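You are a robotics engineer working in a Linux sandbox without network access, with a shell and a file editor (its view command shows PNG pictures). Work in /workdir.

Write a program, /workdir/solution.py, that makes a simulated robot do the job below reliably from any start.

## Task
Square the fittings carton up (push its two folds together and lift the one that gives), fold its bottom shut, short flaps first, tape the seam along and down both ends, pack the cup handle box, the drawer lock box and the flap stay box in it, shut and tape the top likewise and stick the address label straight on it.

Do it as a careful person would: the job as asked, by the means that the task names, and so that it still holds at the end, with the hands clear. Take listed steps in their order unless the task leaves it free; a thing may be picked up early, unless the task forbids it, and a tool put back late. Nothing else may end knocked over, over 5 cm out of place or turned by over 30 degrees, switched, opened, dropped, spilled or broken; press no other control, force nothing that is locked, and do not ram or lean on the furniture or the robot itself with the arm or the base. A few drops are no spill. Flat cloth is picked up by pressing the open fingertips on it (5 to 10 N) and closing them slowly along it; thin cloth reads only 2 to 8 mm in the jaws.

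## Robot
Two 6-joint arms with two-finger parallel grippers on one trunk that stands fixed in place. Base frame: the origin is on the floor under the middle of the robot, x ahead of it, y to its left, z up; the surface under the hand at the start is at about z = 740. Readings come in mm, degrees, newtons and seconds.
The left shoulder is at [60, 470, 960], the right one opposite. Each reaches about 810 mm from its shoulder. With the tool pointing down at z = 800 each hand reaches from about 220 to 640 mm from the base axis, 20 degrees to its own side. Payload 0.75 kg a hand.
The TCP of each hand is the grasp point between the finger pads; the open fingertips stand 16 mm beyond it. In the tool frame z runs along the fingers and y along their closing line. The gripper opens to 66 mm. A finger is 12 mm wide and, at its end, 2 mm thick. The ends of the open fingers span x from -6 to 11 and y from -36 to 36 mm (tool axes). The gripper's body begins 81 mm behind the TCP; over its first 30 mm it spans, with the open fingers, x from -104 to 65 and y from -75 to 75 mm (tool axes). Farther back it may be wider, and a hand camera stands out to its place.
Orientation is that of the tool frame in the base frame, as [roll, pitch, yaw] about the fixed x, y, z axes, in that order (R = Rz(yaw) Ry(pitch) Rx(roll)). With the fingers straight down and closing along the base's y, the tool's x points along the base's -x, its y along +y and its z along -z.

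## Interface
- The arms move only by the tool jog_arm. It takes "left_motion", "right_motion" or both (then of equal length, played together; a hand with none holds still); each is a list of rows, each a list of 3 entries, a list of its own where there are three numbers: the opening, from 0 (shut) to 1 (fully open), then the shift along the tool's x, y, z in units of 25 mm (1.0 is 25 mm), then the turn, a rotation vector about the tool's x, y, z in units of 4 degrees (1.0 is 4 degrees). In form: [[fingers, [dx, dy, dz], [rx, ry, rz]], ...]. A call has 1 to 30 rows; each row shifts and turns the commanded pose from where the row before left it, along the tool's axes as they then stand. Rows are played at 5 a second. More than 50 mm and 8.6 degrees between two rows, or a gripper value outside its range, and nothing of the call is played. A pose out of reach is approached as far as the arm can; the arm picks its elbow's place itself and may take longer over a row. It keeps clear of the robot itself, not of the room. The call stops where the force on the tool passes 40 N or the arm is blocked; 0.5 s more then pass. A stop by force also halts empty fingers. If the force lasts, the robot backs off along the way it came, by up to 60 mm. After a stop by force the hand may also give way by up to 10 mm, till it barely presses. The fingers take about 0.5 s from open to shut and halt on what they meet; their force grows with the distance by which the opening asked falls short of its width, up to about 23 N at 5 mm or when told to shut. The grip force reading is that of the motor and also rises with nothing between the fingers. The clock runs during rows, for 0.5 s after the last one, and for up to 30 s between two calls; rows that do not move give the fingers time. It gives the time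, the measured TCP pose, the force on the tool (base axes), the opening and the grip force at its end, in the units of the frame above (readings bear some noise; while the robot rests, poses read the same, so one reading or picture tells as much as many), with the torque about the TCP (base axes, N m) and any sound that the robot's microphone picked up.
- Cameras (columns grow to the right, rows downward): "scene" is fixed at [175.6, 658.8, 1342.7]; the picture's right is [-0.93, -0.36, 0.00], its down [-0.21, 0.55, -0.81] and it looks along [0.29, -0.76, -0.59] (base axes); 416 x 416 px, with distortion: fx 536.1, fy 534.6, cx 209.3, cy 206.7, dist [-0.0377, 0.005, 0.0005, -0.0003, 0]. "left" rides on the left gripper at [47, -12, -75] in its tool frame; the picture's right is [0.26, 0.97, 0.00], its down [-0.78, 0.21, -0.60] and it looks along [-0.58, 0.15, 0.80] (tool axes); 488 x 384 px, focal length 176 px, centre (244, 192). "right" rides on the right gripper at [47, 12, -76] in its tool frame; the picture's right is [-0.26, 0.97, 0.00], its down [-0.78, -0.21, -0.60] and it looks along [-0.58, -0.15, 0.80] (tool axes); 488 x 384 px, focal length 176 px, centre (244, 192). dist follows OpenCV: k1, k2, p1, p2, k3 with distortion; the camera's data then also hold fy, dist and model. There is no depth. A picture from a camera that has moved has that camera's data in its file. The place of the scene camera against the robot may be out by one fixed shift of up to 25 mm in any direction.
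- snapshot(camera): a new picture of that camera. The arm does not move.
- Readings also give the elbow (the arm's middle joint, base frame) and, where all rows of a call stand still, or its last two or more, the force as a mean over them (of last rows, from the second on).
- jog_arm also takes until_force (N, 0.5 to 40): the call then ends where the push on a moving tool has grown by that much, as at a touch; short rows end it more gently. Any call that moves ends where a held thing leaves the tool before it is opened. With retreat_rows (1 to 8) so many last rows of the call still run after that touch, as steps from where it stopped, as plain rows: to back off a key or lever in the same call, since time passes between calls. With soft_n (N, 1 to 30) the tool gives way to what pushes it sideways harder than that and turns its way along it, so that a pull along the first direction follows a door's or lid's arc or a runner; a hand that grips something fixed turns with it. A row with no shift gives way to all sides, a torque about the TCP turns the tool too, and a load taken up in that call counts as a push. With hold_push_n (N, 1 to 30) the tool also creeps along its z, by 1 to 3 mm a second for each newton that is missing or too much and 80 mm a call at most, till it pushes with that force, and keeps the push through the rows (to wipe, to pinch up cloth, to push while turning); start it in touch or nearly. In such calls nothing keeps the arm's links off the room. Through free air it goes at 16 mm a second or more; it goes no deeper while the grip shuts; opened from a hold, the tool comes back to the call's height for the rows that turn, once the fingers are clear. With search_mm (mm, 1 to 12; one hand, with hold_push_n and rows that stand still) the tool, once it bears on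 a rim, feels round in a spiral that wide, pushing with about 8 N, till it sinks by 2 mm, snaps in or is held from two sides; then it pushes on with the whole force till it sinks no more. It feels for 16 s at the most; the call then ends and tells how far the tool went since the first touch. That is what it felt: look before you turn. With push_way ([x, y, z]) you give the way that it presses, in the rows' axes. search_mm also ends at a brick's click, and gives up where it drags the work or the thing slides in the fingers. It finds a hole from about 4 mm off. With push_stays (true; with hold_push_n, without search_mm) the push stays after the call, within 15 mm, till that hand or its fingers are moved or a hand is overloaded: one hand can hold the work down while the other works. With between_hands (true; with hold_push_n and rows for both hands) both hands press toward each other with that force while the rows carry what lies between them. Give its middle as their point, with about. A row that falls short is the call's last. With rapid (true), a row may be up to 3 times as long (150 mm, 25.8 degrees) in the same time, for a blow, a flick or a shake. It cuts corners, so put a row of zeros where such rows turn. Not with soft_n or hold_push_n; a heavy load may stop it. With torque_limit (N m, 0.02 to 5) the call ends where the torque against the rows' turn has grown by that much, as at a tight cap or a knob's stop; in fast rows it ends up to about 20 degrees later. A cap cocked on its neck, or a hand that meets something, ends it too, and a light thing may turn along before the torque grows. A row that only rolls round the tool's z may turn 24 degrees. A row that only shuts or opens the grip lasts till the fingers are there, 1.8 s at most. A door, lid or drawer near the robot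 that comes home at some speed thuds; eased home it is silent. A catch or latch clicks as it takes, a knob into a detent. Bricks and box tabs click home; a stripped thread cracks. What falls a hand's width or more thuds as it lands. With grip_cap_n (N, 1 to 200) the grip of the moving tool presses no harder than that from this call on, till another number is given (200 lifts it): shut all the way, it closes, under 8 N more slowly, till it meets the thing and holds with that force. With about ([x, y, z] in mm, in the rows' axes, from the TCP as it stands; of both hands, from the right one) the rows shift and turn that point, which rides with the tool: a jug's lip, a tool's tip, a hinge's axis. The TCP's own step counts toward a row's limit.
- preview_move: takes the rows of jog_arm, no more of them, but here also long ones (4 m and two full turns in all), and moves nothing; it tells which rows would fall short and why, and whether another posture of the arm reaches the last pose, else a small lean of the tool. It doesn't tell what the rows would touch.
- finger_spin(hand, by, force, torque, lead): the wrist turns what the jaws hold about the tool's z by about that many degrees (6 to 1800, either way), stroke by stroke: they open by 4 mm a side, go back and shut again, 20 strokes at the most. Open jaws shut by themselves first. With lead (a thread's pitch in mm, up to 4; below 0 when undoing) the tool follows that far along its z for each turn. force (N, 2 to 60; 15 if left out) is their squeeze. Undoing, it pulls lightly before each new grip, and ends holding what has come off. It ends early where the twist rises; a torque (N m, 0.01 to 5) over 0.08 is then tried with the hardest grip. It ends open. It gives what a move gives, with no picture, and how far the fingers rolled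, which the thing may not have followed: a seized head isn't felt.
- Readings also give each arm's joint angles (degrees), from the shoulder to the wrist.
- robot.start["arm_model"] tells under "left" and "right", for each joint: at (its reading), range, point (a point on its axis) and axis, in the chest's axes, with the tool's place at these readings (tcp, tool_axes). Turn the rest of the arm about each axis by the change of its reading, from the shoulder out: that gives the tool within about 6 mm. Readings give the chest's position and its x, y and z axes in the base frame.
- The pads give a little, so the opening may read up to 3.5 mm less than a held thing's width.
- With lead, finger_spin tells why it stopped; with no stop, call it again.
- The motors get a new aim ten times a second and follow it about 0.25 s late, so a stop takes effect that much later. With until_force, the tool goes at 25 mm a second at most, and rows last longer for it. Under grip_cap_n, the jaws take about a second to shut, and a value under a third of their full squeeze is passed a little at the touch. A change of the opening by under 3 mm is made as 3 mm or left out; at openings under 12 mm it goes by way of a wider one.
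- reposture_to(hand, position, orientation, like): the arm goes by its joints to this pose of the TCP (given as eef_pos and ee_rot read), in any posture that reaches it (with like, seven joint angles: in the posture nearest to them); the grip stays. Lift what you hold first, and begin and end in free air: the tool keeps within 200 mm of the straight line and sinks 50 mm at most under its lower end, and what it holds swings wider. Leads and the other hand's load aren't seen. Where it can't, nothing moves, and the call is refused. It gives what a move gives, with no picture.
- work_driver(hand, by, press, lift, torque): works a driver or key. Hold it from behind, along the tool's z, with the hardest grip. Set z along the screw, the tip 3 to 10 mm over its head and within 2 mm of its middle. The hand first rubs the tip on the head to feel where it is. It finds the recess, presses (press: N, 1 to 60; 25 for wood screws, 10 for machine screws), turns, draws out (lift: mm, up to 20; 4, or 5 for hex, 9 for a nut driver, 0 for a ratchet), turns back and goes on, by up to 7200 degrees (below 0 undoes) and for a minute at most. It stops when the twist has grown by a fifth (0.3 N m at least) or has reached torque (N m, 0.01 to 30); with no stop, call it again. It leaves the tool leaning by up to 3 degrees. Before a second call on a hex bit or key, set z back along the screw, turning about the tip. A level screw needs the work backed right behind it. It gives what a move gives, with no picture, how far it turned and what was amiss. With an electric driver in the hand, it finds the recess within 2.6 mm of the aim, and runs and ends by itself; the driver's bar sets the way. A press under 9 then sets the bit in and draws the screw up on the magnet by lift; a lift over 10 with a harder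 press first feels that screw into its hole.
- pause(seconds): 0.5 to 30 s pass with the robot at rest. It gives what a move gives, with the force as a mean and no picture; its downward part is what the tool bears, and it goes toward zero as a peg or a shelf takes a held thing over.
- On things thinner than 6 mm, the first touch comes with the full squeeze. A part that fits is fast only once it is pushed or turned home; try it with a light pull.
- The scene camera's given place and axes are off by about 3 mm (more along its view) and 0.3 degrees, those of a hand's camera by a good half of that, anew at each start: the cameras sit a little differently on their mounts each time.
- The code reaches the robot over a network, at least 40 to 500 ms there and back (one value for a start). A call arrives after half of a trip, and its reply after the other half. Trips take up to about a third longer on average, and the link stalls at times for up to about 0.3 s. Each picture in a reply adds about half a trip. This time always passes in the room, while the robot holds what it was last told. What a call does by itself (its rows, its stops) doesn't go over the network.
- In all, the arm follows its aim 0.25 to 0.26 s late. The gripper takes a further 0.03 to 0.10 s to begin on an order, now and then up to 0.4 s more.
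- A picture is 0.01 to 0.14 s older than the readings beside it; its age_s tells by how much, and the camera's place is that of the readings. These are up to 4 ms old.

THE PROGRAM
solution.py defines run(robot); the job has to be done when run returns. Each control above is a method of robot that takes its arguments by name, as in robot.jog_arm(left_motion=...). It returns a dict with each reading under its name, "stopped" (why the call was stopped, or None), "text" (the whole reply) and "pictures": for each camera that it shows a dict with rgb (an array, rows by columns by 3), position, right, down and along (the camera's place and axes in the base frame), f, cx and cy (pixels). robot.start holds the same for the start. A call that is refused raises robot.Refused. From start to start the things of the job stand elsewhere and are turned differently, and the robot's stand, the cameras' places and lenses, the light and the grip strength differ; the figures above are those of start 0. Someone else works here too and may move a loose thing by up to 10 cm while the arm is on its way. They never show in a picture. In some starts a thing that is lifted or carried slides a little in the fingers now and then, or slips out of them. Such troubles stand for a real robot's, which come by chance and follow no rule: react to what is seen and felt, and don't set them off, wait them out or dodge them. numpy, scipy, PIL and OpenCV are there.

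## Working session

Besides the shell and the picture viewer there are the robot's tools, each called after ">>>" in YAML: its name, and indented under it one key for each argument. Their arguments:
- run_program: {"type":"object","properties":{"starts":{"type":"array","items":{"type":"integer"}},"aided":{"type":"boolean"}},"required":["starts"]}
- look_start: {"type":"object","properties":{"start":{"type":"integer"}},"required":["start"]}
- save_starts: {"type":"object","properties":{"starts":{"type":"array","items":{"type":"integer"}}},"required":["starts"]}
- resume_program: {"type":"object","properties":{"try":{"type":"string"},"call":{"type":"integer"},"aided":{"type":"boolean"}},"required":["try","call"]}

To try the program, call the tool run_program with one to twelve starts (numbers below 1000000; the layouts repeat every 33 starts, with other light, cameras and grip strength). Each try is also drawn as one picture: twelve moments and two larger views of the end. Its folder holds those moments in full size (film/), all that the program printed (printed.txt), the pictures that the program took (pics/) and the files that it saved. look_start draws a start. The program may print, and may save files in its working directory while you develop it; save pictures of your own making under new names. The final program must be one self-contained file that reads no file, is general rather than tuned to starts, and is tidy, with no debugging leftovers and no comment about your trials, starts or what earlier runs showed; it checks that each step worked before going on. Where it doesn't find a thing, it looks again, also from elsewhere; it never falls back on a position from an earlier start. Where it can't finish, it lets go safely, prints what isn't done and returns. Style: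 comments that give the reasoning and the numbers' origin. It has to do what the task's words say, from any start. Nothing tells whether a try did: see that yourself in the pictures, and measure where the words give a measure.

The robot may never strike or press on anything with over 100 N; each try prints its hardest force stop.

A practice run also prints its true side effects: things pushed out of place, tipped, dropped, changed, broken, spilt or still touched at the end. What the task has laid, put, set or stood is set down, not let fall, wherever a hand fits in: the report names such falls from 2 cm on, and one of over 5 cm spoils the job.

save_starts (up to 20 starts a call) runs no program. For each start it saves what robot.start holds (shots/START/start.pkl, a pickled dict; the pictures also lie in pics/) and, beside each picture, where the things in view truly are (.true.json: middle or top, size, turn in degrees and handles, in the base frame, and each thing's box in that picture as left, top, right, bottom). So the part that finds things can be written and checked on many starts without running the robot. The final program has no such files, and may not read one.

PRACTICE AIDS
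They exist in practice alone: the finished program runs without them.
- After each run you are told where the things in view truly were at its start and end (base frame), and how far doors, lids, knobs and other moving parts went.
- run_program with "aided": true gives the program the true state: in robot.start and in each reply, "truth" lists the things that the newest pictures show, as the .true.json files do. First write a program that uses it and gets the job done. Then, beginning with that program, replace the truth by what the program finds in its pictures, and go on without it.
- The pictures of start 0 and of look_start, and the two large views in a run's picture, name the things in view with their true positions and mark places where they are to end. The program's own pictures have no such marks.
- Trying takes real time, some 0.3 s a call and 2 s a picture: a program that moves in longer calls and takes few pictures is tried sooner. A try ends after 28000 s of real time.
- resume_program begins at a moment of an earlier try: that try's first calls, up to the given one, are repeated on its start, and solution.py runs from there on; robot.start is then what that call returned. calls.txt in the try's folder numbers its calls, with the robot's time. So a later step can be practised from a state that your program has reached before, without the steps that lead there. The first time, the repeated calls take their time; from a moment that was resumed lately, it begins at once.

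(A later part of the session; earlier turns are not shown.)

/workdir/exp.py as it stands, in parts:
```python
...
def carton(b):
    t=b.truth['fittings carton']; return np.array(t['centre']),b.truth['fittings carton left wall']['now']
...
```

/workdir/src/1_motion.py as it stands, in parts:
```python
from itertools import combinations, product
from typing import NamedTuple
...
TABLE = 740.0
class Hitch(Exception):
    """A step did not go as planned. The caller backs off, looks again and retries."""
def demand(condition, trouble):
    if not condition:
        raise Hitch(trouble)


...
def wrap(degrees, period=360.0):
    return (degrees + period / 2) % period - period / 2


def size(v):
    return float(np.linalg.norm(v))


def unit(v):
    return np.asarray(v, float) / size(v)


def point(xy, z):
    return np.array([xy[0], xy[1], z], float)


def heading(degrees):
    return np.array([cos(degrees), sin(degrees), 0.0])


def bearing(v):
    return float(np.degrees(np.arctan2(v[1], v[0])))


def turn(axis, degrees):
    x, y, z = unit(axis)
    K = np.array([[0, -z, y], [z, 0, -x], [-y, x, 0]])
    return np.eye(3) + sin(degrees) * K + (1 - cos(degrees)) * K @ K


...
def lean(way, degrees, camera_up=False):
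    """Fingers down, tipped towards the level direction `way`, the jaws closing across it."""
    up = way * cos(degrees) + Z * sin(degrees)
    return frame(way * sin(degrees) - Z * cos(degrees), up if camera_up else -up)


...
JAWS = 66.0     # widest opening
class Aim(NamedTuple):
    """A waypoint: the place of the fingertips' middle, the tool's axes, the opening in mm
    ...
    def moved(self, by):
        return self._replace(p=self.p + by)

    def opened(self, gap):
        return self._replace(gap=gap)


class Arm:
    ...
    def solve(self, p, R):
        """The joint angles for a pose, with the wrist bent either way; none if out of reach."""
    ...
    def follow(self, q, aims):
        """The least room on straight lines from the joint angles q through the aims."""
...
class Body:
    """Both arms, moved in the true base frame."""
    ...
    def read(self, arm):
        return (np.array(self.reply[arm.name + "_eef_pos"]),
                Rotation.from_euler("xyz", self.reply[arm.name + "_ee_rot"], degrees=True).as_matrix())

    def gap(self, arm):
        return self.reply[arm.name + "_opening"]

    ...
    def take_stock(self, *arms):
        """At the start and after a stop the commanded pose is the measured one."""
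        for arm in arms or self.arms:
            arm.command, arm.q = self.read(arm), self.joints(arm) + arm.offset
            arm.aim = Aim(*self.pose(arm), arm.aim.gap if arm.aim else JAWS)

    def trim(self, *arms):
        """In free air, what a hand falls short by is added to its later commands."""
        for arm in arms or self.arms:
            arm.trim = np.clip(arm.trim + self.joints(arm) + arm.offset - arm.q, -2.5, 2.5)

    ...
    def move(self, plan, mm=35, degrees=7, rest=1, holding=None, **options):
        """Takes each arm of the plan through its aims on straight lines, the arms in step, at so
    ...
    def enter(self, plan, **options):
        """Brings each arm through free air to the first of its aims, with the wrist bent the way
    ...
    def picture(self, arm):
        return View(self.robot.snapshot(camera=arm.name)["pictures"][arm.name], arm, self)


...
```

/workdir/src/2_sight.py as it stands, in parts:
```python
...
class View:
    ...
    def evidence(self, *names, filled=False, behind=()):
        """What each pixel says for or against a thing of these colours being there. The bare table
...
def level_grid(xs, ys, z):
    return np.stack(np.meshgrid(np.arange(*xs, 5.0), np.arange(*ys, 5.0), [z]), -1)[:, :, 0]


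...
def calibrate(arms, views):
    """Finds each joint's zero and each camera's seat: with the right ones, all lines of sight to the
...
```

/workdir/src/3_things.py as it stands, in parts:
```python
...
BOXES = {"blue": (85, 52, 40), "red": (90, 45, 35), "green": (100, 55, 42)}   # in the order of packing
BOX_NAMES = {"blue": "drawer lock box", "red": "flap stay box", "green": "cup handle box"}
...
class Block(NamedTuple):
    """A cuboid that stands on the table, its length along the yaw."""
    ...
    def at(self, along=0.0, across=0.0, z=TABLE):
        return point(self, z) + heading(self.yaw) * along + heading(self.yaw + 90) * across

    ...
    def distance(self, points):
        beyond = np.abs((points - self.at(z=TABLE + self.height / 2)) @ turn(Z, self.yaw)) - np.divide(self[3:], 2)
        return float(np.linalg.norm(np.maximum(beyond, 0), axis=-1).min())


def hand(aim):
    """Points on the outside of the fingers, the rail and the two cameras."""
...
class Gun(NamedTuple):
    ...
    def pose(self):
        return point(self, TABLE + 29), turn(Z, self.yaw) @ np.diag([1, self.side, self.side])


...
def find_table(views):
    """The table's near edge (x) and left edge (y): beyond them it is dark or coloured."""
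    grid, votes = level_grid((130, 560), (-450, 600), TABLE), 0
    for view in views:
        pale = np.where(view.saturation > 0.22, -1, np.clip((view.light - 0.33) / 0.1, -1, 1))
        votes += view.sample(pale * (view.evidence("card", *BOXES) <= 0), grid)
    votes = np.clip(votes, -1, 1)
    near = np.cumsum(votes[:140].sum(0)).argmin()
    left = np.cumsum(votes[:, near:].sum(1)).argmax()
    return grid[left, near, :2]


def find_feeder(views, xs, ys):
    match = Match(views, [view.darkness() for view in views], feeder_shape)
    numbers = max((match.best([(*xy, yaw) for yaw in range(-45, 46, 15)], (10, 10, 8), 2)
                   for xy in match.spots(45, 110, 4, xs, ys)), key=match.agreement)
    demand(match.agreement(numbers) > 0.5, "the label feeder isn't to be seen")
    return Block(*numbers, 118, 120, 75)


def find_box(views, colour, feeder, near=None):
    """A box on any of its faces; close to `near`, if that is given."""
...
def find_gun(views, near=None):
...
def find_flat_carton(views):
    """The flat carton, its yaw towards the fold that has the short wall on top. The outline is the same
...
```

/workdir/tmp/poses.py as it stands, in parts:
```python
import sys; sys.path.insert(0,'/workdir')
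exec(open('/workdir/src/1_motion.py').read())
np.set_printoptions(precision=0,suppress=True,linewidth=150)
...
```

View /workdir/tmp/m.png

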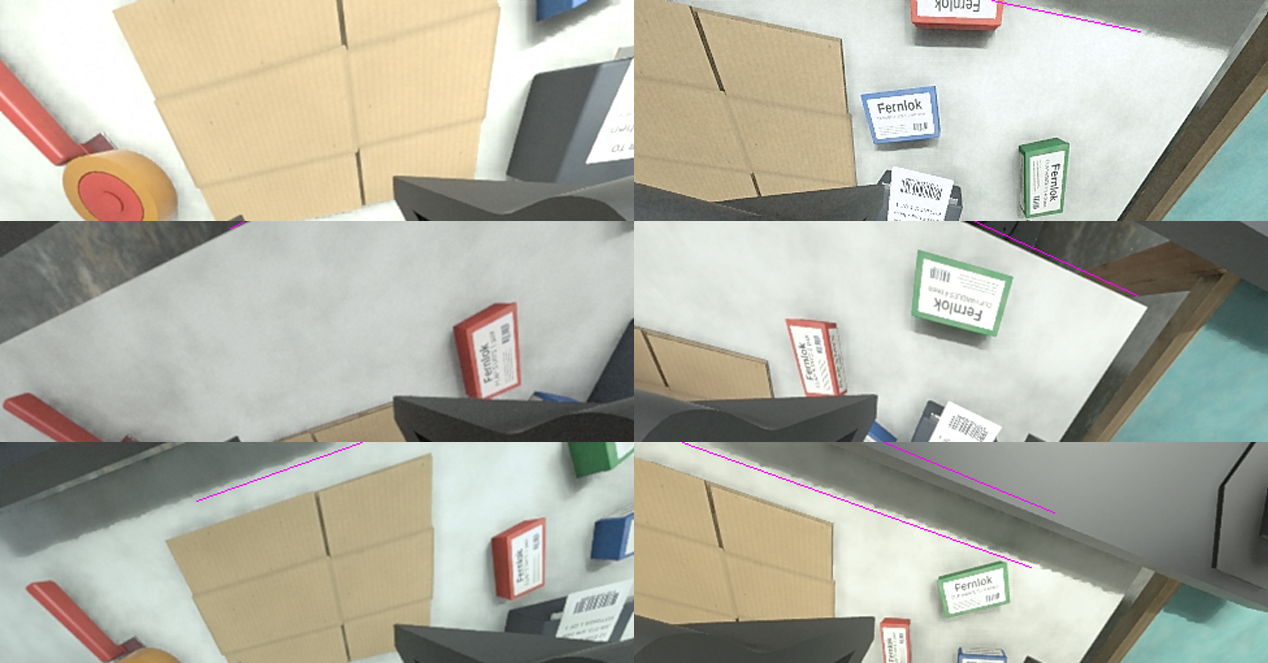

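```bash
cd /workdir; python3 - <<'E'
s=open('src/3_things.py').read()
s=s.replace('''beyond them it is dark or coloured."""
    grid, votes = level_grid((130, 560), (-450, 600), TABLE), 0''','''beyond them it is dark or coloured.
    What lies in the robot's shadow or out of sight isn't counted on."""
    grid, votes = level_grid((130, 560), (-450, 600), TABLE), -0.1''').replace("(view.light - 0.33) / 0.1","(view.light - 0.52) / 0.1")
s=s.replace("pale * (view.evidence(\"card\", *BOXES) <= 0), grid)","np.where(view.evidence(\"card\", *BOXES) > 0, 0.1, pale), grid)")
open('src/3_things.py','w').write(s)
E
cat > src/4_job.py <<'E'


# ---------------------------------------------------------------- the job

# Survey poses: the tips' place, the way and angle of the lean, and a roll about the fingers. Between
# them every joint turns widely, and both cameras see the leaflet, the boxes and the carton.
SURVEY = {"left": [((300, 230, 980), 0, -12, 0), ((400, 330, 970), -75, 40, 0), ((450, 150, 940), -100, 25, -30),
                   ((350, 30, 950), -10, 35, 0), ((300, 120, 1000), 30, 20, 20), ((430, 200, 1010), -30, -5, 0)],
          "right": [((300, -300, 980), 0, -12, 0), ((420, -470, 970), 60, 35, 0), ((470, -300, 950), 100, 25, 30),
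                    ((340, -240, 950), 15, 35, 0), ((300, -400, 1000), -25, 15, -20), ((430, -480, 1010), 20, -5, 0)]}


def gaze(target, way, tilt, far):
    """The fingers point at the target: the camera sees best along them."""
    R = lean(heading(way), tilt)
    return Aim(target - R @ (20, 0, far), R)


def reachable(arm, aims, room=5):
    aims = [aims] if isinstance(aims, Aim) else aims
    return any(arm.follow(q, aims[1:]) > room for q in arm.solve(*aims[0][:2]))


class Hands:
    """Ways of moving and looking that all the steps share."""

    def __init__(self, robot):
        self.body = Body(robot)
        self.left, self.right = self.arms = self.body.arms
        self.move = self.body.move

    def both(self, pose, *stations):
        """The plan that takes each arm through pose(arm, *station) for each station."""
        return {arm: [pose(arm, *station) for station in stations] for arm in self.arms}

    def approach(self, plan, **options):
        """Through free air to the plan's first aims, and on through the rest, ready for exact work."""
        self.body.enter(plan)
        self.move(plan, **options)
        self.body.trim(*plan)

    def look(self, plan):
        self.body.enter(plan)
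        return self.pictures(*plan)

    def pictures(self, *arms):
        return [self.body.picture(arm) for arm in arms]

    def grip(self, arm, gap=0):
        self.move({arm: arm.aim.opened(gap)}, rest=3)

    def rest(self, *arms):
        """Up, and out of the way of the other arm."""
        for arm in arms:
            self.rise(arm)
            self.body.enter({arm: Aim(np.array([310, 140 * arm.side + 190 * arm.side + (arm.side - 1) * 60, 1000.0]), lean(X, 0), JAWS)})

    def rise(self, arm, z=1010):
        """Straight up, as far as the reach allows."""
        for top in np.arange(z, arm.aim.p[2], -30):
            if arm.follow(arm.q, [arm.aim.moved(Z * (top - arm.aim.p[2]))]) > 0:
                return self.move({arm: Aim(point(arm.aim.p, top), arm.aim.R)})

    def withdraw(self):
        """After a hitch: lets go, and backs out along the fingers."""
        self.body.take_stock()
        for arm in self.arms:
            for way_out in (lambda: self.grip(arm, min(JAWS, self.body.gap(arm) + 25)),
                            lambda: self.move({arm: arm.aim.moved(Z * 15 - arm.aim.R[:, 2] * 50)}, mm=12),
                            lambda: self.rest(arm)):
                with suppress(Hitch):
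                    way_out()

    def attempt(self, step, *arguments, tries=4):
        """Every step begins by looking, so after a hitch it can simply be begun again."""
        for tries_left in range(tries - 1, -1, -1):
            try:
                return step(*arguments)
            except Hitch as hitch:
                print(f"{step.__name__.replace('_', ' ')}: {hitch}")
                self.withdraw()
                if not tries_left:
                    raise


class Bench(Hands):
    """What is known of the things on the table, and the handling of the small boxes."""

    def survey(self):
        views = self.pictures(*self.arms)
        for poses in zip(SURVEY["left"], SURVEY["right"]):
            views += self.look({arm: Aim(np.array(p, float), lean(heading(way), tilt) @ turn(Z, roll))
                                for arm, (p, way, tilt, roll) in zip(self.arms, poses)})
        demand(calibrate(self.arms, views) > 40, "too little is to be seen to check the arms by")
        self.body.take_stock_of_offsets()
        self.near_edge, self.left_edge = find_table(views)
        self.feeder = find_feeder(views[::2], (self.near_edge + 120, 780), (-100, self.left_edge - 40))
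        self.boxes = {colour: find_box(views[2::2], colour, self.feeder) for colour in BOXES}
        self.gun = self.gun_home = find_gun(views[1::2])
        self.carton = find_flat_carton(views[1::2])
        # The carton is worked on as near as the table's edge and the robot's chest allow.
        self.work_x = max(325, self.near_edge + 95)

    def sweep(self, arm):
        """Views of this arm's side of the table, for a thing that isn't where it was."""
        self.rest(*self.arms)
        return [view for p, way, tilt, roll in SURVEY[arm.name]
                for view in self.look({arm: Aim(np.array(p, float) + Z * 60, lean(heading(way), tilt) @ turn(Z, roll))})]

    def obstacles(self, but=None):
        label = Block(*self.feeder.at(-70)[:2], self.feeder.yaw, 28, 76, 76)
        return [self.feeder, label] + [box for colour, box in self.boxes.items() if colour != but]

    def clear(self, aims, but=None, margin=4):
        return all(thing.distance(hand(aim)) > margin for aim in aims for thing in self.obstacles(but))

    def drag(self, routes, top):
        """Presses the shut fingertips on a thing's top, at this height, and draws it along the routes."""
        self.approach({arm: [route[0].moved(Z * 90), route[0].moved(Z * 25)] for arm, route in routes.items()})
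        self.move({arm: route[0]._replace(push=-7 * Z).moved(-2 * Z) for arm, route in routes.items()}, mm=6)
        sunk = {arm: np.clip(self.body.pose(arm)[0][2] - top, -4, 4) for arm in routes}
        self.move({arm: [aim._replace(push=3 * unit(route[-1].p - route[0].p + 1e-3) - 10 * Z).moved(sunk[arm] * Z) for aim in route]
                   for arm, route in routes.items()}, mm=14, degrees=5)
        self.move({arm: [Aim(arm.aim.p + Z * up, arm.aim.R) for up in (5, 90)] for arm in routes}, mm=20)

    def pressing(self, arm, places, top, but=None):
        """Aims for dragging through these places, leaning no more than the reach asks; None if there are none."""
        for tilt, swing in product((15, 30, 45, 55), (0, 25, -25)):
            route = [Aim(point(xy, top), lean(heading(bearing(point(xy, 0) - arm.shoulder) + swing), tilt), 0) for xy in places]
            if reachable(arm, [route[0].moved(Z * 90), *route, route[-1].moved(Z * 90)]) and self.clear(route, but):
                return route
        return None

    # ---- boxes

    def grip_on(self, box, way, offset, tilt=0, slack=20):
        """Jaws across the box, their pads 4 to 20 below its top, `offset` from its middle along `way`."""
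        way = heading(box.yaw + way)
        return Aim(point(box.at() + way * offset, TABLE + box.height - 21), lean(way, tilt), min(JAWS, box.width + slack))

    def can_grip(self, colour, aim):
        return reachable(self.left, [aim.moved(Z * 90), aim]) and self.clear([aim], colour)

    def locate(self, colour):
        """Looks at a box from above its last place, and for it if it isn't there."""
        box = self.boxes[colour]
        way = bearing(box.at() - self.left.shoulder)
        views = self.look({self.left: next(aim for aim in (gaze(box.at(), way, tilt, 190) for tilt in range(10, 80, 10))
                                           if reachable(self.left, aim))})
        try:
            self.boxes[colour] = find_box(views, colour, self.feeder)
        except Hitch:
            self.boxes[colour] = find_box(self.sweep(self.left), colour, self.feeder)

    def take(self, colour, *grip):
        """Grips a box, after a last look from just above it."""
        arm, box = self.left, self.boxes[colour]
        self.rise(arm, 880)
        self.approach({arm: [self.grip_on(box, *grip).moved(Z * up) for up in (120, 70)]})
        seen = self.boxes[colour] = find_box(self.pictures(arm), colour, self.feeder, box)
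        demand(size(np.subtract(seen, box)[:3]) < 15, f"the {BOX_NAMES[colour]} has been moved")
        aim = self.grip_on(seen, *grip)
        self.approach({arm: aim.moved(Z * 32)}, mm=15)
        self.move({arm: aim}, mm=10)
        self.grip(arm)
        demand(abs(self.body.gap(arm) - box.width + 2) < 5, f"the {BOX_NAMES[colour]} isn't in the jaws")

    def parking(self, colour):
        """Places on the left of the table, clear of the hands' work on the carton; the nearest first."""
        box = self.boxes[colour]
        spots = [box._replace(x=x, y=y, yaw=yaw) for x in np.arange(260, 640, 15) for y in np.arange(200, 420, 15) for yaw in (0, 45, 90, 135)]
        return (spot for spot in sorted(spots, key=lambda spot: size(np.subtract(spot, box)[:2]) + abs(wrap(spot.yaw - box.yaw, 180)) / 2)
                if self.parked(colour, spot, 8))

    def parked(self, colour, box, margin=0):
        rim = box.rim()
        return (rim[:, 1].min() > 165 + margin and box.y < self.left_edge - 25 - margin and box.x > self.near_edge + 25 + margin
                and all(thing.distance(rim) > 15 + 2 * margin for thing in self.obstacles(colour))
                and any(self.can_grip(colour, self.grip_on(box, way, 28, 0, 20 + 2 * margin)) for way in (0, 180))
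                and all(self.parked_box_stays_free(other, colour, box) for other in self.boxes if other != colour))

    def parked_box_stays_free(self, other, colour, box):
        neighbour = self.boxes[other]
        return neighbour.y < 190 or all(box.distance(hand(self.grip_on(neighbour, way, 28))) > 4 for way in (0, 180))

    def park(self, colour):
        """Sets a box aside. One that the fingers can't get round is first drawn out by its top."""
        self.locate(colour)
        for _ in range(3):
            box = self.boxes[colour]
            if self.parked(colour, box):
                return
            grips = [(way, offset, tilt, slack) for slack, tilt, offset, way in product((20, 9), (0, 20, 35), (0, 20, -20), (0, 180))
                     if self.can_grip(colour, self.grip_on(box, way, offset, tilt, slack))]
            for spot, grip, by in ((spot, grip, by) for spot in islice(self.parking(colour), 12) for grip in grips for by in (0, 180)):
                spot = spot._replace(yaw=spot.yaw + by)
                start, end = self.grip_on(box, *grip), self.grip_on(spot, *grip)
                passed = [thing.height for thing in self.obstacles(colour)
                          if thing.distance(np.linspace(box.at(), spot.at(), 12)) < 70]
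                route = [aim.moved(Z * up).opened(0) for aim, up in zip((start, start, end, end), (0, *[max(passed, default=12) + 15] * 2, 12))]
                if self.can_grip(colour, end) and reachable(self.left, [start.moved(Z * 120), *route]):
                    self.take(colour, *grip)
                    self.boxes[colour] = box._replace(x=(box.x + spot.x) / 2, y=(box.y + spot.y) / 2)
                    self.move({self.left: route[1:]}, mm=25, holding=box.width)
                    self.move({self.left: end.opened(0)}, mm=5, rest=0)
                    self.grip(self.left, end.gap)
                    self.move({self.left: end.moved(Z * 90)}, mm=20)
                    self.boxes[colour] = spot
                    self.boxes[colour] = find_box(self.pictures(self.left), colour, self.feeder, spot)
                    break
            else:
                self.draw_out(colour)
        demand(self.parked(colour, self.boxes[colour]), f"the {BOX_NAMES[colour]} is still in the way")

    def draw_out(self, colour):
        box = self.boxes[colour]
        home = bearing(self.left.shoulder - box.at())
        for way in home + np.array([0, 30, -30, 60, -60, 90, -90]):
            places = np.linspace(box.at(), box.at() + 70 * heading(way), 4)
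            swept = np.concatenate([box.rim() + place - box.at() for place in places[1:]])
            route = self.pressing(self.left, places - 10 * heading(way), TABLE + box.height, colour)
            if route and all(thing.distance(swept) > 3 for thing in self.obstacles(colour)):
                self.drag({self.left: route}, TABLE + box.height)
                self.boxes[colour] = box._replace(x=places[-1, 0], y=places[-1, 1])
                return self.locate(colour)
        raise Hitch(f"the {BOX_NAMES[colour]} can't be got at")

    def clear_the_way(self):
        for colour in sorted(self.boxes, key=lambda colour: size(self.boxes[colour].at() - (250, 300, TABLE))):
            if not self.parked(colour, self.boxes[colour]):
                self.attempt(self.park, colour)
E
python3 - <<'E'
s=open('/workdir/src/1_motion.py').read()
s=s.replace("from itertools import combinations, product","from contextlib import suppress\nfrom itertools import combinations, islice, product")
open('/workdir/src/1_motion.py','w').write(s)
E
```

```text
(no output)
```

```bash
cd /workdir && ls && cat build.sh && wc -l src/*.py && cat src/1_motion.py
```

```text
__pycache__
build.sh
core.py
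dev.py
dry.py
exp.py
last.sh
lg.sh
lib.py
mont.py
pics
runs
shots
solution.py
src
start0
tmp
vis.py
#!/bin/bash
cd /workdir; cat src/[0-9]_*.py > core.py; python3 -m py_compile core.py
  344 src/1_motion.py
  207 src/2_sight.py
  210 src/3_things.py
  231 src/4_job.py
  992 total
from contextlib import suppress
from itertools import combinations, islice, product
from typing import NamedTuple

import cv2
import numpy as np
from scipy.optimize import minimize
from scipy.sparse import csr_matrix
from scipy.sparse.csgraph import connected_components
from scipy.spatial.transform import Rotation

X, Y, Z = np.eye(3)
TABLE = 740.0


class Hitch(Exception):
    """A step did not go as planned. The caller backs off, looks again and retries."""


def demand(condition, trouble):
    if not condition:
        raise Hitch(trouble)


# ---------------------------------------------------------------- geometry

def sin(degrees):
    return np.sin(np.radians(degrees))


def cos(degrees):
    return np.cos(np.radians(degrees))


def wrap(degrees, period=360.0):
    return (degrees + period / 2) % period - period / 2


def size(v):
    return float(np.linalg.norm(v))


def unit(v):
    return np.asarray(v, float) / size(v)


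def point(xy, z):
    return np.array([xy[0], xy[1], z], float)


def heading(degrees):
    return np.array([cos(degrees), sin(degrees), 0.0])


def bearing(v):
    return float(np.degrees(np.arctan2(v[1], v[0])))


def turn(axis, degrees):
    x, y, z = unit(axis)
    K = np.array([[0, -z, y], [z, 0, -x], [-y, x, 0]])
    return np.eye(3) + sin(degrees) * K + (1 - cos(degrees)) * K @ K


def rotation(vector):
    return Rotation.from_rotvec(vector, degrees=True).as_matrix()


def rotation_vector(R):
    return Rotation.from_matrix(R).as_rotvec(degrees=True)


def frame(z, x):
    z = unit(z)
    x = unit(x - z * (x @ z))
    return np.column_stack([x, np.cross(z, x), z])


def lean(way, degrees, camera_up=False):
    """Fingers down, tipped towards the level direction `way`, the jaws closing across it."""
    up = way * cos(degrees) + Z * sin(degrees)
    return frame(way * sin(degrees) - Z * cos(degrees), up if camera_up else -up)


def between(a, b, share):
    return a[0] + (b[0] - a[0]) * share, a[1] @ rotation(rotation_vector(a[1].T @ b[1]) * share)


def steps(a, b, mm, degrees):
    return int(np.ceil(max(size(b[0] - a[0]) / mm, size(rotation_vector(a[1].T @ b[1])) / degrees, 1)))


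# ---------------------------------------------------------------- arms

TIPS = 16.0     # the fingertips stand this far beyond the TCP
JAWS = 66.0     # widest opening


class Aim(NamedTuple):
    """A waypoint: the place of the fingertips' middle, the tool's axes, the opening in mm
    (None: as it is), a force to put on the work, and where it acts, measured from the tips."""
    p: np.ndarray
    R: np.ndarray
    gap: float = None
    push: np.ndarray = np.zeros(3)
    at: np.ndarray = np.zeros(3)

    def moved(self, by):
        return self._replace(p=self.p + by)

    def opened(self, gap):
        return self._replace(gap=gap)


class Arm:
    """One arm: its links and ranges (those of the robot's arm_model), and what it was last told."""
    LOW = np.array([-175.0, -104, 2, -175, -105, -175])
    HIGH = np.array([175.0, 70, 178, 175, 126, 175])
    UPPER, FORE, HAND = np.array([60.0, 0, 300]), 300.0, 199.7 + TIPS
    GIVE = np.array([0.6, 0.25, 0.27, 0.5, 0.4, 3.5])   # degrees per N m, measured by pressing

    def __init__(self, name):
        self.name = name
        self.side = 1 if name == "left" else -1
        self.shoulder = np.array([60.0, 470.0 * self.side, 960.0])
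        self.offset = np.zeros(6)    # true joint angles less the readings
        self.mount = np.zeros(6)     # the camera's true seat against the given one: mm, degrees
        self.trim = np.zeros(6)      # the lag that the friction model leaves over
        self.drift = np.zeros(6)     # the way in which each joint last moved, -1 to 1
        self.cast = np.zeros(3)      # the camera's colour cast
        self.aim = self.q = self.command = None

    def chain(self, q):
        """The tips' pose, with a point on each joint's axis and that axis."""
        s = -self.side
        R1 = turn(Z, s * q[0])
        R2 = R1 @ turn(Y, q[1])
        R3 = R2 @ turn(Y, q[2])
        R4 = R3 @ turn(Z, s * q[3])
        R = R4 @ turn(Y, q[4]) @ turn(Z, s * q[5])
        elbow = self.shoulder + R2 @ self.UPPER
        wrist = elbow + R3[:, 2] * self.FORE
        points = np.array([self.shoulder, self.shoulder, elbow, elbow, wrist, wrist])
        axes = np.array([s * Z, R1[:, 1], R1[:, 1], s * R3[:, 2], R4[:, 1], s * R[:, 2]])
        return wrist + R[:, 2] * self.HAND, R, points, axes

    def solve(self, p, R):
        """The joint angles for a pose, with the wrist bent either way; none if out of reach."""
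        s, w = -self.side, p - R[:, 2] * self.HAND - self.shoulder
        a, b, d = size(self.UPPER), self.FORE, size(w)
        if d > a + b - 3:
            return []
        kink = np.arctan2(self.UPPER[0], self.UPPER[2])
        q2 = np.arctan2(size(w[:2]), w[2]) - np.arccos((a * a + d * d - b * b) / (2 * a * d)) - kink
        q3 = np.pi - np.arccos((a * a + b * b - d * d) / (2 * a * b)) + kink
        M = (turn(Z, bearing(w)) @ turn(Y, np.degrees(q2 + q3))).T @ R
        return [np.degrees([s * np.arctan2(w[1], w[0]), q2, q3, s * np.arctan2(k * M[1, 2], k * M[0, 2]),
                            k * np.arccos(np.clip(M[2, 2], -1, 1)), s * np.arctan2(k * M[2, 1], -k * M[2, 0])])
                for k in (1, -1)]

    def room(self, q):
        """Degrees to the nearest joint end, or to the straight wrist, where the arm can't follow."""
        return min((q - self.LOW).min(), (self.HIGH - q).min(), abs(q[4]) - 8)

    def follow(self, q, aims):
        """The least room on straight lines from the joint angles q through the aims."""
        least, last = self.room(q), self.chain(q)[:2]
        for aim in aims:
            n = steps(last, aim, 40, 8)
            for k in range(1, n + 1):
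                options = self.solve(*between(last, aim, k / n))
                if not options or size(options[int(q[4] < 0)] - q) > 60:
                    return -np.inf
                q = options[int(q[4] < 0)]
                least = min(least, self.room(q))
            last = aim
        return least

    def told(self, q, aim):
        """The pose to ask for so that the soft joints end at q, pushing as the aim says."""
        p, R, points, axes = self.chain(q)
        elbow, wrist = points[2], points[4]
        # Link masses in kg and the lags in degrees are fitted to readings of free moves:
        # each joint trails by its friction, the shoulder's growing with the weight that it bears.
        masses = ((0.8, 0.3 * self.shoulder + 0.7 * elbow), (0.75, (elbow + wrist) / 2), (1.05, wrist + R[:, 2] * 66))
        weight = 9.81e-3 * sum(m * (c - self.shoulder) @ np.cross(axes[1], Z) for m, c in masses)
        lag = -self.drift * np.array([0.08, 0.065 * weight + 0.22, 0.45, 0.0, 0.2, 0.1])
        lag[1] += 0.065 * weight - 0.1
        lag -= self.GIVE * np.sum(axes * np.cross((p + aim.at - points) / 1000, aim.push), axis=1)
        p, R = self.chain(q - self.offset - lag - self.trim)[:2]
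        return p - R[:, 2] * TIPS, R


class Body:
    """Both arms, moved in the true base frame."""

    def __init__(self, robot):
        self.robot, self.reply, self.heard = robot, robot.start, ""
        self.left, self.right = self.arms = Arm("left"), Arm("right")
        self.take_stock()

    def joints(self, arm):
        return np.delete(self.reply[arm.name + "_joint angles"], 2)   # the third is a dummy

    def read(self, arm):
        return (np.array(self.reply[arm.name + "_eef_pos"]),
                Rotation.from_euler("xyz", self.reply[arm.name + "_ee_rot"], degrees=True).as_matrix())

    def gap(self, arm):
        return self.reply[arm.name + "_opening"]

    def pose(self, arm):
        """Where the fingertips truly are."""
        p, R = self.read(arm)
        return corrected(arm, self.joints(arm), arm.offset, p + R[:, 2] * TIPS, R)

    def lag(self, arm):
        return self.pose(arm)[0] - arm.aim.p

    def take_stock(self, *arms):
        """At the start and after a stop the commanded pose is the measured one."""
        for arm in arms or self.arms:
            arm.command, arm.q = self.read(arm), self.joints(arm) + arm.offset
            arm.aim = Aim(*self.pose(arm), arm.aim.gap if arm.aim else JAWS)

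    def trim(self, *arms):
        """In free air, what a hand falls short by is added to its later commands."""
        for arm in arms or self.arms:
            arm.trim = np.clip(arm.trim + self.joints(arm) + arm.offset - arm.q, -2.5, 2.5)

    def call(self, name, **arguments):
        try:
            self.reply = getattr(self.robot, name)(**arguments)
        except self.robot.Refused as refusal:
            raise Hitch(f"{name} was refused: {refusal}") from None
        self.heard += self.reply.get("heard", "")

    def move(self, plan, mm=35, degrees=7, rest=1, holding=None, **options):
        """Takes each arm of the plan through its aims on straight lines, the arms in step, at so
        many mm and degrees a row. `holding` is the width of a thing that must stay in the jaws."""
        plan = {arm: [aims] if isinstance(aims, Aim) else list(aims) for arm, aims in plan.items()}
        count = max(map(len, plan.values()))
        plan = {arm: aims + aims[-1:] * (count - len(aims)) for arm, aims in plan.items()}
        for _ in range(4):
            rows = self.lay_out(plan, mm, degrees, rest)
            leg = self.play(rows, options)
            demand(not holding or min(map(self.gap, plan)) > holding - 9, "the thing has left the fingers")
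            if leg is None:
                return
            # Springy card or a box just let go counts as a held thing leaving: go on from there.
            plan = {arm: aims[leg:] for arm, aims in plan.items()}
        raise Hitch("the move keeps being stopped")

    def lay_out(self, plan, mm, degrees, rest):
        """Rows of (number of the leg, {arm: (aim, joint angles)})."""
        rows, last = [], {arm: (arm.aim, arm.q) for arm in plan}
        for leg, ends in enumerate(zip(*plan.values())):
            begins = [last[arm][0] for arm in plan]
            n = max(steps(a, b, mm, degrees) for a, b in zip(begins, ends))
            for share in np.arange(1, n + 1) / n:
                for arm, a, b in zip(plan, begins, ends):
                    aim = Aim(*between(a, b, share), a.gap if b.gap is None else b.gap,
                              a.push + (b.push - a.push) * share, a.at + (b.at - a.at) * share)
                    options = arm.solve(aim.p, aim.R)
                    if not options:
                        raise Hitch(f"the {arm.name} hand can't reach {aim.p.round()}")
                    last[arm] = aim, min(options, key=lambda q: size(q - last[arm][1]))
                rows.append((leg, dict(last)))
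        return rows + rows[-1:] * rest

    def play(self, rows, options):
        """Plays the rows; gives the leg at which a held thing left the tool, if one did."""
        while rows:
            arms, legs = list(rows[0][1]), []
            before = {arm: (arm.aim, arm.q, arm.command, arm.drift) for arm in arms}
            motions = {arm.name + "_motion": [] for arm in arms}
            while rows and len(legs) <= 27:
                (leg, row), rows = rows[0], rows[1:]
                told = {}
                for arm, (aim, q) in row.items():
                    arm.drift = np.clip(arm.drift + (q - arm.q) / 0.4, -1, 1)
                    arm.aim, arm.q, told[arm] = aim, q, arm.told(q, aim)
                n = max(steps(arm.command, told[arm], 49, 8.4) for arm in arms)
                legs += [leg] * n
                for arm in arms:
                    for k in range(n, 0, -1):
                        (p0, R0), (p, R) = arm.command, between(arm.command, told[arm], 1 / k)
                        motions[arm.name + "_motion"].append([float(arm.aim.gap / JAWS), (R0.T @ (p - p0) / 25).tolist(),
                                                              (rotation_vector(R0.T @ R) / 4).tolist()])
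                        arm.command = p, R
            try:
                self.call("jog_arm", **motions, **options)
            except Hitch:
                for arm, state in before.items():
                    arm.aim, arm.q, arm.command, arm.drift = state
                raise
            stopped = self.reply["stopped"]
            short = [text for key, text in self.reply.items() if "out of reach" in key]
            if stopped:
                self.take_stock()
                if "held thing" not in stopped:
                    raise Hitch(stopped)
                return legs[int(stopped.split("row ")[1].split()[0].strip(":")) - 1]
            if short:
                self.take_stock(*arms)
                raise Hitch(short[0])
        return None

    def enter(self, plan, **options):
        """Brings each arm through free air to the first of its aims, with the wrist bent the way
        that leaves room for the others too. If no straight line leads there, it goes by its joints."""
        straight = {}
        for arm, aims in plan.items():
            aims = [aims] if isinstance(aims, Aim) else aims
            if arm.follow(arm.q, aims) > 6:
                straight[arm] = aims[0]
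                continue
            postures = [(min(arm.follow(q, aims[1:]), 20) - size(q - arm.q) / 50, q) for q in arm.solve(*aims[0][:2])]
            room, q = max(postures, key=lambda posture: posture[0], default=(-np.inf, None))
            if room < -8:
                raise Hitch(f"the {arm.name} hand can't work at {aims[0].p.round()}")
            arm.drift, arm.trim = np.clip((q - arm.q) / 0.4, -1, 1), np.zeros(6)
            aim = aims[0].opened(arm.aim.gap)
            p, R = arm.told(q, aim)
            self.call("reposture_to", hand=arm.name, position=p.tolist(), like=np.insert(q - arm.offset, 2, 0).tolist(),
                      orientation=Rotation.from_matrix(R).as_euler("xyz", degrees=True).tolist())
            if self.reply["stopped"]:
                self.take_stock()
                raise Hitch(self.reply["stopped"])
            arm.aim, arm.q, arm.command = aim, q, (p, R)
            if aims[0].gap not in (None, aim.gap):
                straight[arm] = aims[0]
        if straight:
            self.move(straight, **options)

    def picture(self, arm):
        return View(self.robot.snapshot(camera=arm.name)["pictures"][arm.name], arm, self)


def corrected(arm, readings, offset, p, R):
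    """A pose that rides on the hand, moved from where the motors place it to where it is."""
    p0, R0 = arm.chain(readings)[:2]
    p1, R1 = arm.chain(readings + offset)[:2]
    return p1 + R1 @ R0.T @ (p - p0), R1 @ R0.T @ R
```

```bash
cd /workdir && cat src/2_sight.py
```

```text
# ---------------------------------------------------------------- pictures

# Hue, its tolerance in degrees, and the saturation at a thing's edge: about half of its own.
TINTS = {"card": (32, 14, 0.17), "tape": (29, 10, 0.45), "red": (3, 12, 0.22),
         "green": (134, 24, 0.17), "blue": (220, 20, 0.17)}


class View:
    """A picture from a hand's camera, with the camera's true place."""

    def __init__(self, picture, arm, body):
        self.rgb, self.arm, self.readings = np.asarray(picture["rgb"]), arm, body.joints(arm)
        U, _, V = np.linalg.svd(np.column_stack([picture["right"], picture["down"], picture["along"]]))
        self.p, self.R = self.given = np.array(picture["position"], float), U @ V
        self.f, self.centre = picture["f"], np.array([picture["cx"], picture["cy"]]) - 0.5
        # The hand's own fingers, wedges that widen from the tips, hide a part of the picture.
        (p, R), half = body.read(arm), body.gap(arm) / 2
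        wedge = np.array([(x, half + y, z) for back, front, thick, z in ((-4, 9, 3, 17), (-11, 30, 30, -55), (-10, 20, 60, -80))
                          for x in (back, front) for y in (0, thick)])
        self.clear = grown(self.outline([p + wedge * (1, side, 1) @ R.T for side in (1, -1)]), 2) == 0
        self.p, self.R = self.seat(arm.offset, arm.mount)
        # Table and walls are nearly white and fill most of the picture: they give the colour cast.
        lit = self.rgb[::3, ::3].reshape(-1, 3).astype(np.float32)
        casts = np.log(lit[(lit.max(1) < 250) & (lit.min(1) > 70)])
        casts -= casts.mean(1, keepdims=True)
        for reach in (0.12, 0.06, 0.04):
            near = casts[np.abs(casts - arm.cast).max(1) < reach]
            if len(near) > 1500:
                arm.cast = np.median(near, 0)
        balanced = cv2.GaussianBlur(self.rgb / np.exp(arm.cast) / 255, (0, 0), 0.6).astype(np.float32)
        self.hue, saturation, value = cv2.split(cv2.cvtColor(balanced, cv2.COLOR_RGB2HSV))
        self.light = value / np.percentile(value, 85)
        self.saturation = saturation * self.light / (self.light + 0.08)   # the dark is too noisy to have a colour

    def seat(self, offset, mount):
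        p, R = corrected(self.arm, self.readings, offset, *self.given)
        return p + R @ mount[:3], R @ rotation(mount[3:])

    def rays(self, pixels):
        """Lines of sight in the camera's axes."""
        return np.column_stack([(pixels - self.centre) / self.f, np.ones(len(pixels))])

    def pixels(self, points):
        seen = (points - self.p) @ self.R
        return seen[..., :2] / np.maximum(seen[..., 2:], 4) * self.f + self.centre

    def sample(self, layer, points):
        """A layer's values at a grid of points; nought where the camera doesn't see them."""
        return cv2.remap((layer * self.clear).astype(np.float32), self.pixels(points).astype(np.float32), None, cv2.INTER_LINEAR)

    def outline(self, parts, covers=()):
        """The pixels that show one of these convex parts and none of the covers."""
        canvas = np.zeros(self.rgb.shape[:2], np.uint8)
        for value, bodies in ((1, parts), (0, covers)):
            for corners in bodies:
                cv2.fillConvexPoly(canvas, cv2.convexHull((self.pixels(corners) * 16).astype(np.int32)), value, shift=4)
        return canvas

    def tint(self, name):
        """From -1 to 1: whether a pixel has this colour."""
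        hue, tolerance, edge = TINTS[name]
        fitting = np.clip(2 - 1.5 * np.abs(wrap(self.hue - hue)) / tolerance, 0, 1)
        return np.clip((self.saturation * fitting - edge) / 0.08, -1, 1)

    def evidence(self, *names, filled=False, behind=()):
        """What each pixel says for or against a thing of these colours being there. The bare table
        speaks against it; dark or otherwise coloured things hardly do, for they may stand in front."""
        votes, clear = np.max([self.tint(name) for name in names], 0), self.clear & (grown(self.outline(behind), 3) == 0)
        if filled:   # a box is a coloured frame round white print
            solid = np.zeros(votes.shape, np.uint8)
            for contour in cv2.findContours(grown((votes > 0) & clear, 2), cv2.RETR_EXTERNAL, cv2.CHAIN_APPROX_SIMPLE)[0]:
                cv2.fillConvexPoly(solid, cv2.convexHull(contour), 1)
            votes[grown(1 - solid, 3) == 0] = 1
        bare = (self.light > 0.42) & (self.saturation < 0.3)
        return (np.where((votes < 0) & ~bare, 0.15 * votes, votes) * clear).astype(np.float32)

    def darkness(self):
        votes = np.clip((0.5 - cv2.medianBlur(self.light, 5)) / 0.15, -1, 1)
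        return (np.where(self.saturation < 0.3, votes, -0.15) * self.clear).astype(np.float32)


def level_grid(xs, ys, z):
    return np.stack(np.meshgrid(np.arange(*xs, 5.0), np.arange(*ys, 5.0), [z]), -1)[:, :, 0]


def grown(mask, pixels):
    return cv2.dilate(mask.astype(np.uint8), np.ones((2 * pixels + 1,) * 2, np.uint8))


def landmarks(view, tilt):
    """Lines of sight to the marks in a picture, and their looks. The picture is first redrawn for a
    camera that points down, tipped ahead by `tilt`, so that a surface looks alike from everywhere."""
    side, f = 720, 200
    to_ray = view.R.T @ frame(X * sin(tilt) - Z * cos(tilt), -Y) @ [[1, 0, -side / 2], [0, 1, -side / 2], [0, 0, f]]
    rays = np.dstack([*np.meshgrid(range(side), range(side)), np.ones((side, side))]) @ to_ray.T
    source = (rays[..., :2] / np.maximum(rays[..., 2:], 1) * view.f + view.centre).astype(np.float32)
    grey = cv2.createCLAHE(2.0, (4, 3)).apply(cv2.cvtColor(view.rgb, cv2.COLOR_RGB2GRAY))
    grey = cv2.remap(grey, source, None, cv2.INTER_CUBIC, borderMode=cv2.BORDER_REPLICATE)
    hidden = cv2.remap(view.clear.astype(np.uint8), source, None, cv2.INTER_NEAREST) == 0
    sift = cv2.SIFT_create(2500, contrastThreshold=0.012, enable_precise_upscale=True)
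    upright = {spot.pt: cv2.KeyPoint(*spot.pt, spot.size, 0, 0, spot.octave) for spot in sift.detect(grey, 1 - grown(hidden, 4))}
    spots, looks = sift.compute(grey, list(upright.values()))
    rays = np.array([(*spot.pt, 1) for spot in spots]) @ to_ray.T
    return rays / np.linalg.norm(rays, axis=1, keepdims=True), np.sqrt(looks / looks.sum(1, keepdims=True))


def calibrate(arms, views):
    """Finds each joint's zero and each camera's seat: with the right ones, all lines of sight to the
    same mark meet in a point. Gives the number of marks that both cameras have seen."""
    rays, owner, links = [], [], []
    for tilt in (0, 55):   # square on to the table, and to the leaflet
        found = []
        for number, view in enumerate(views):
            sights, looks = landmarks(view, tilt)
            found.append((len(rays), looks))
            rays += list(sights)
            owner += [number] * len(sights)
        for (first, a), (second, b) in combinations(found, 2):
            unlike = np.sqrt(np.maximum(2 - 2 * a @ b.T, 0))
            best, two = unlike.argmin(1), np.partition(unlike, 1, axis=1)
            sure = np.flatnonzero((two[:, 0] < 0.8 * two[:, 1]) & (unlike.argmin(0)[best] == np.arange(len(a))))
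            links += zip(first + sure, second + best[sure])
    rays, owner, links = np.array(rays), np.array(owner), np.array(links)
    # What to expect: degrees for the six joints, then mm and degrees for the camera's seat.
    spread = np.array([[1, 0.3, 0.3, 2.2, 2, 3], [1.3, 1.3, 1.8, 0.18, 0.18, 0.18]])

    def misses(x, sights, mark):
        """By how many pixels each line of sight misses its mark."""
        errors = dict(zip(arms, x.reshape(2, 2, 6) * spread))
        p, R = (np.array(part)[owner[sights]] for part in zip(*(view.seat(*errors[view.arm]) for view in views)))
        way, gather = np.einsum("nij,nj->ni", R, rays[sights]), csr_matrix((np.ones(len(mark)), (mark, np.arange(len(mark)))))
        across, far = np.eye(3) - way[:, :, None] * way[:, None], np.ones(len(mark))
        for _ in range(2):   # the second time, the nearer cameras count for more
            weighted = across / far[:, None, None] ** 2
            A = (gather @ weighted.reshape(-1, 9)).reshape(-1, 3, 3) + 1e-14 * np.eye(3)
            places = np.linalg.solve(A, (gather @ np.einsum("nij,nj->ni", weighted, p))[..., None])[mark, :, 0]
            far = np.maximum(np.sum((places - p) * way, 1), 30)
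        return np.cross(way, places - p) * (views[0].f / far[:, None]), far

    def settle(x, sights, mark, scales):
        for scale in scales:   # wrong matches count less and less
            miss, far = misses(x, sights, mark)
            J = np.column_stack([(misses(x + step, sights, mark)[0] - miss).ravel() / 0.01 for step in 0.01 * np.eye(24)])
            badness = np.bincount(mark, np.sum(miss ** 2, 1) + 1e4 * ((far < 60) | (far > 1500))) / np.bincount(mark)
            weight = np.repeat((1.5 * scale * (1 + badness[mark] / scale ** 2)) ** -2, 3)
            x = x - np.linalg.solve(J.T @ (J * weight[:, None]) + np.eye(24), J.T @ (weight * miss.ravel()) + x)
        return x, badness < 0.6

    # Pairs first. Joined up over many pictures, the good ones also tell how far off each mark is.
    x, good = settle(np.zeros(24), links.ravel(), np.repeat(np.arange(len(links)), 2), (8, 8, 4, 4, 2, 1, 1, 0.5))
    sights = np.unique(links[good])
    groups = connected_components(csr_matrix((np.ones(good.sum()), links[good].T), (len(rays),) * 2))[1]
    mark = np.unique(groups[sights], return_inverse=True)[1]
    x, good = settle(x, sights, mark, (3, 2, 1, 1, 0.6, 0.6, 0.6))
    for arm, (offset, mount) in zip(arms, x.reshape(2, 2, 6) * spread):
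        arm.offset, arm.mount = offset, mount
    for view in views:
        view.p, view.R = view.seat(view.arm.offset, view.arm.mount)
    sides = np.bincount(mark, [views[number].arm.side for number in owner[sights]])
    return int(np.sum(good & (np.abs(sides) < np.bincount(mark))))


class Match:
    """Lays the outline of a model, shape(numbers) -> (parts, covers), over the evidence in some views."""

    def __init__(self, views, layers, shape):
        self.views, self.layers, self.shape = views, layers, shape

    def score(self, numbers):
        model = self.shape(numbers)
        return sum(float(np.vdot(layer, view.outline(*model))) for view, layer in zip(self.views, self.layers))

    def refine(self, guess, spread, rounds=2):
        """Climbs from the guess. Numbers with no spread stay; those that the views leave open keep near the guess."""
        guess, free = np.array(guess, float), np.diag(spread)[np.nonzero(spread)]
        x = np.zeros(len(free))
        for reach in (1, 0.4, 0.2)[:rounds]:
            x = minimize(lambda x: x @ x - self.score(guess + x @ free), x, method="Nelder-Mead",
                         options=dict(initial_simplex=x + reach * np.vstack([0 * x, np.eye(len(x))]), xatol=0.03, fatol=3)).x
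        return guess + x @ free

    def best(self, guesses, spread, tries=3):
        """Refines the most promising of the guesses and gives the best outcome."""
        rough = [self.refine(guess, spread, 1) for guess in sorted(guesses, key=self.score)[-tries:]]
        return self.refine(max(rough, key=self.score), np.divide(spread, 2))

    def agreement(self, numbers):
        """From 0 to 1: the pixels that agree, against those that disagree within or close round the outline."""
        agree, disagree = 0, 150
        for view, layer in zip(self.views, self.layers):
            inside = view.outline(*self.shape(numbers))
            rim = grown(inside, 6) - inside
            agree += np.sum(layer * inside > 0.5)
            disagree += np.sum(layer * inside < -0.5) + np.sum(layer * rim > 0.5)
        return agree / (agree + disagree)

    def spots(self, height, width, count=3, xs=(150, 800), ys=(-850, 520)):
        """The places on the table where most of the views show the thing's colour."""
        grid = level_grid(xs, ys, TABLE + height)
        votes = sum(view.sample(np.maximum(layer, -0.5), grid) for view, layer in zip(self.views, self.layers))
        votes, found = cv2.GaussianBlur(np.maximum(votes, 0), (0, 0), width / 20), []
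        for _ in range(count):
            found.append(grid.reshape(-1, 3)[votes.argmax(), :2])
            votes[np.linalg.norm(grid[..., :2] - found[-1], axis=-1) < width] = -1
        return found
```

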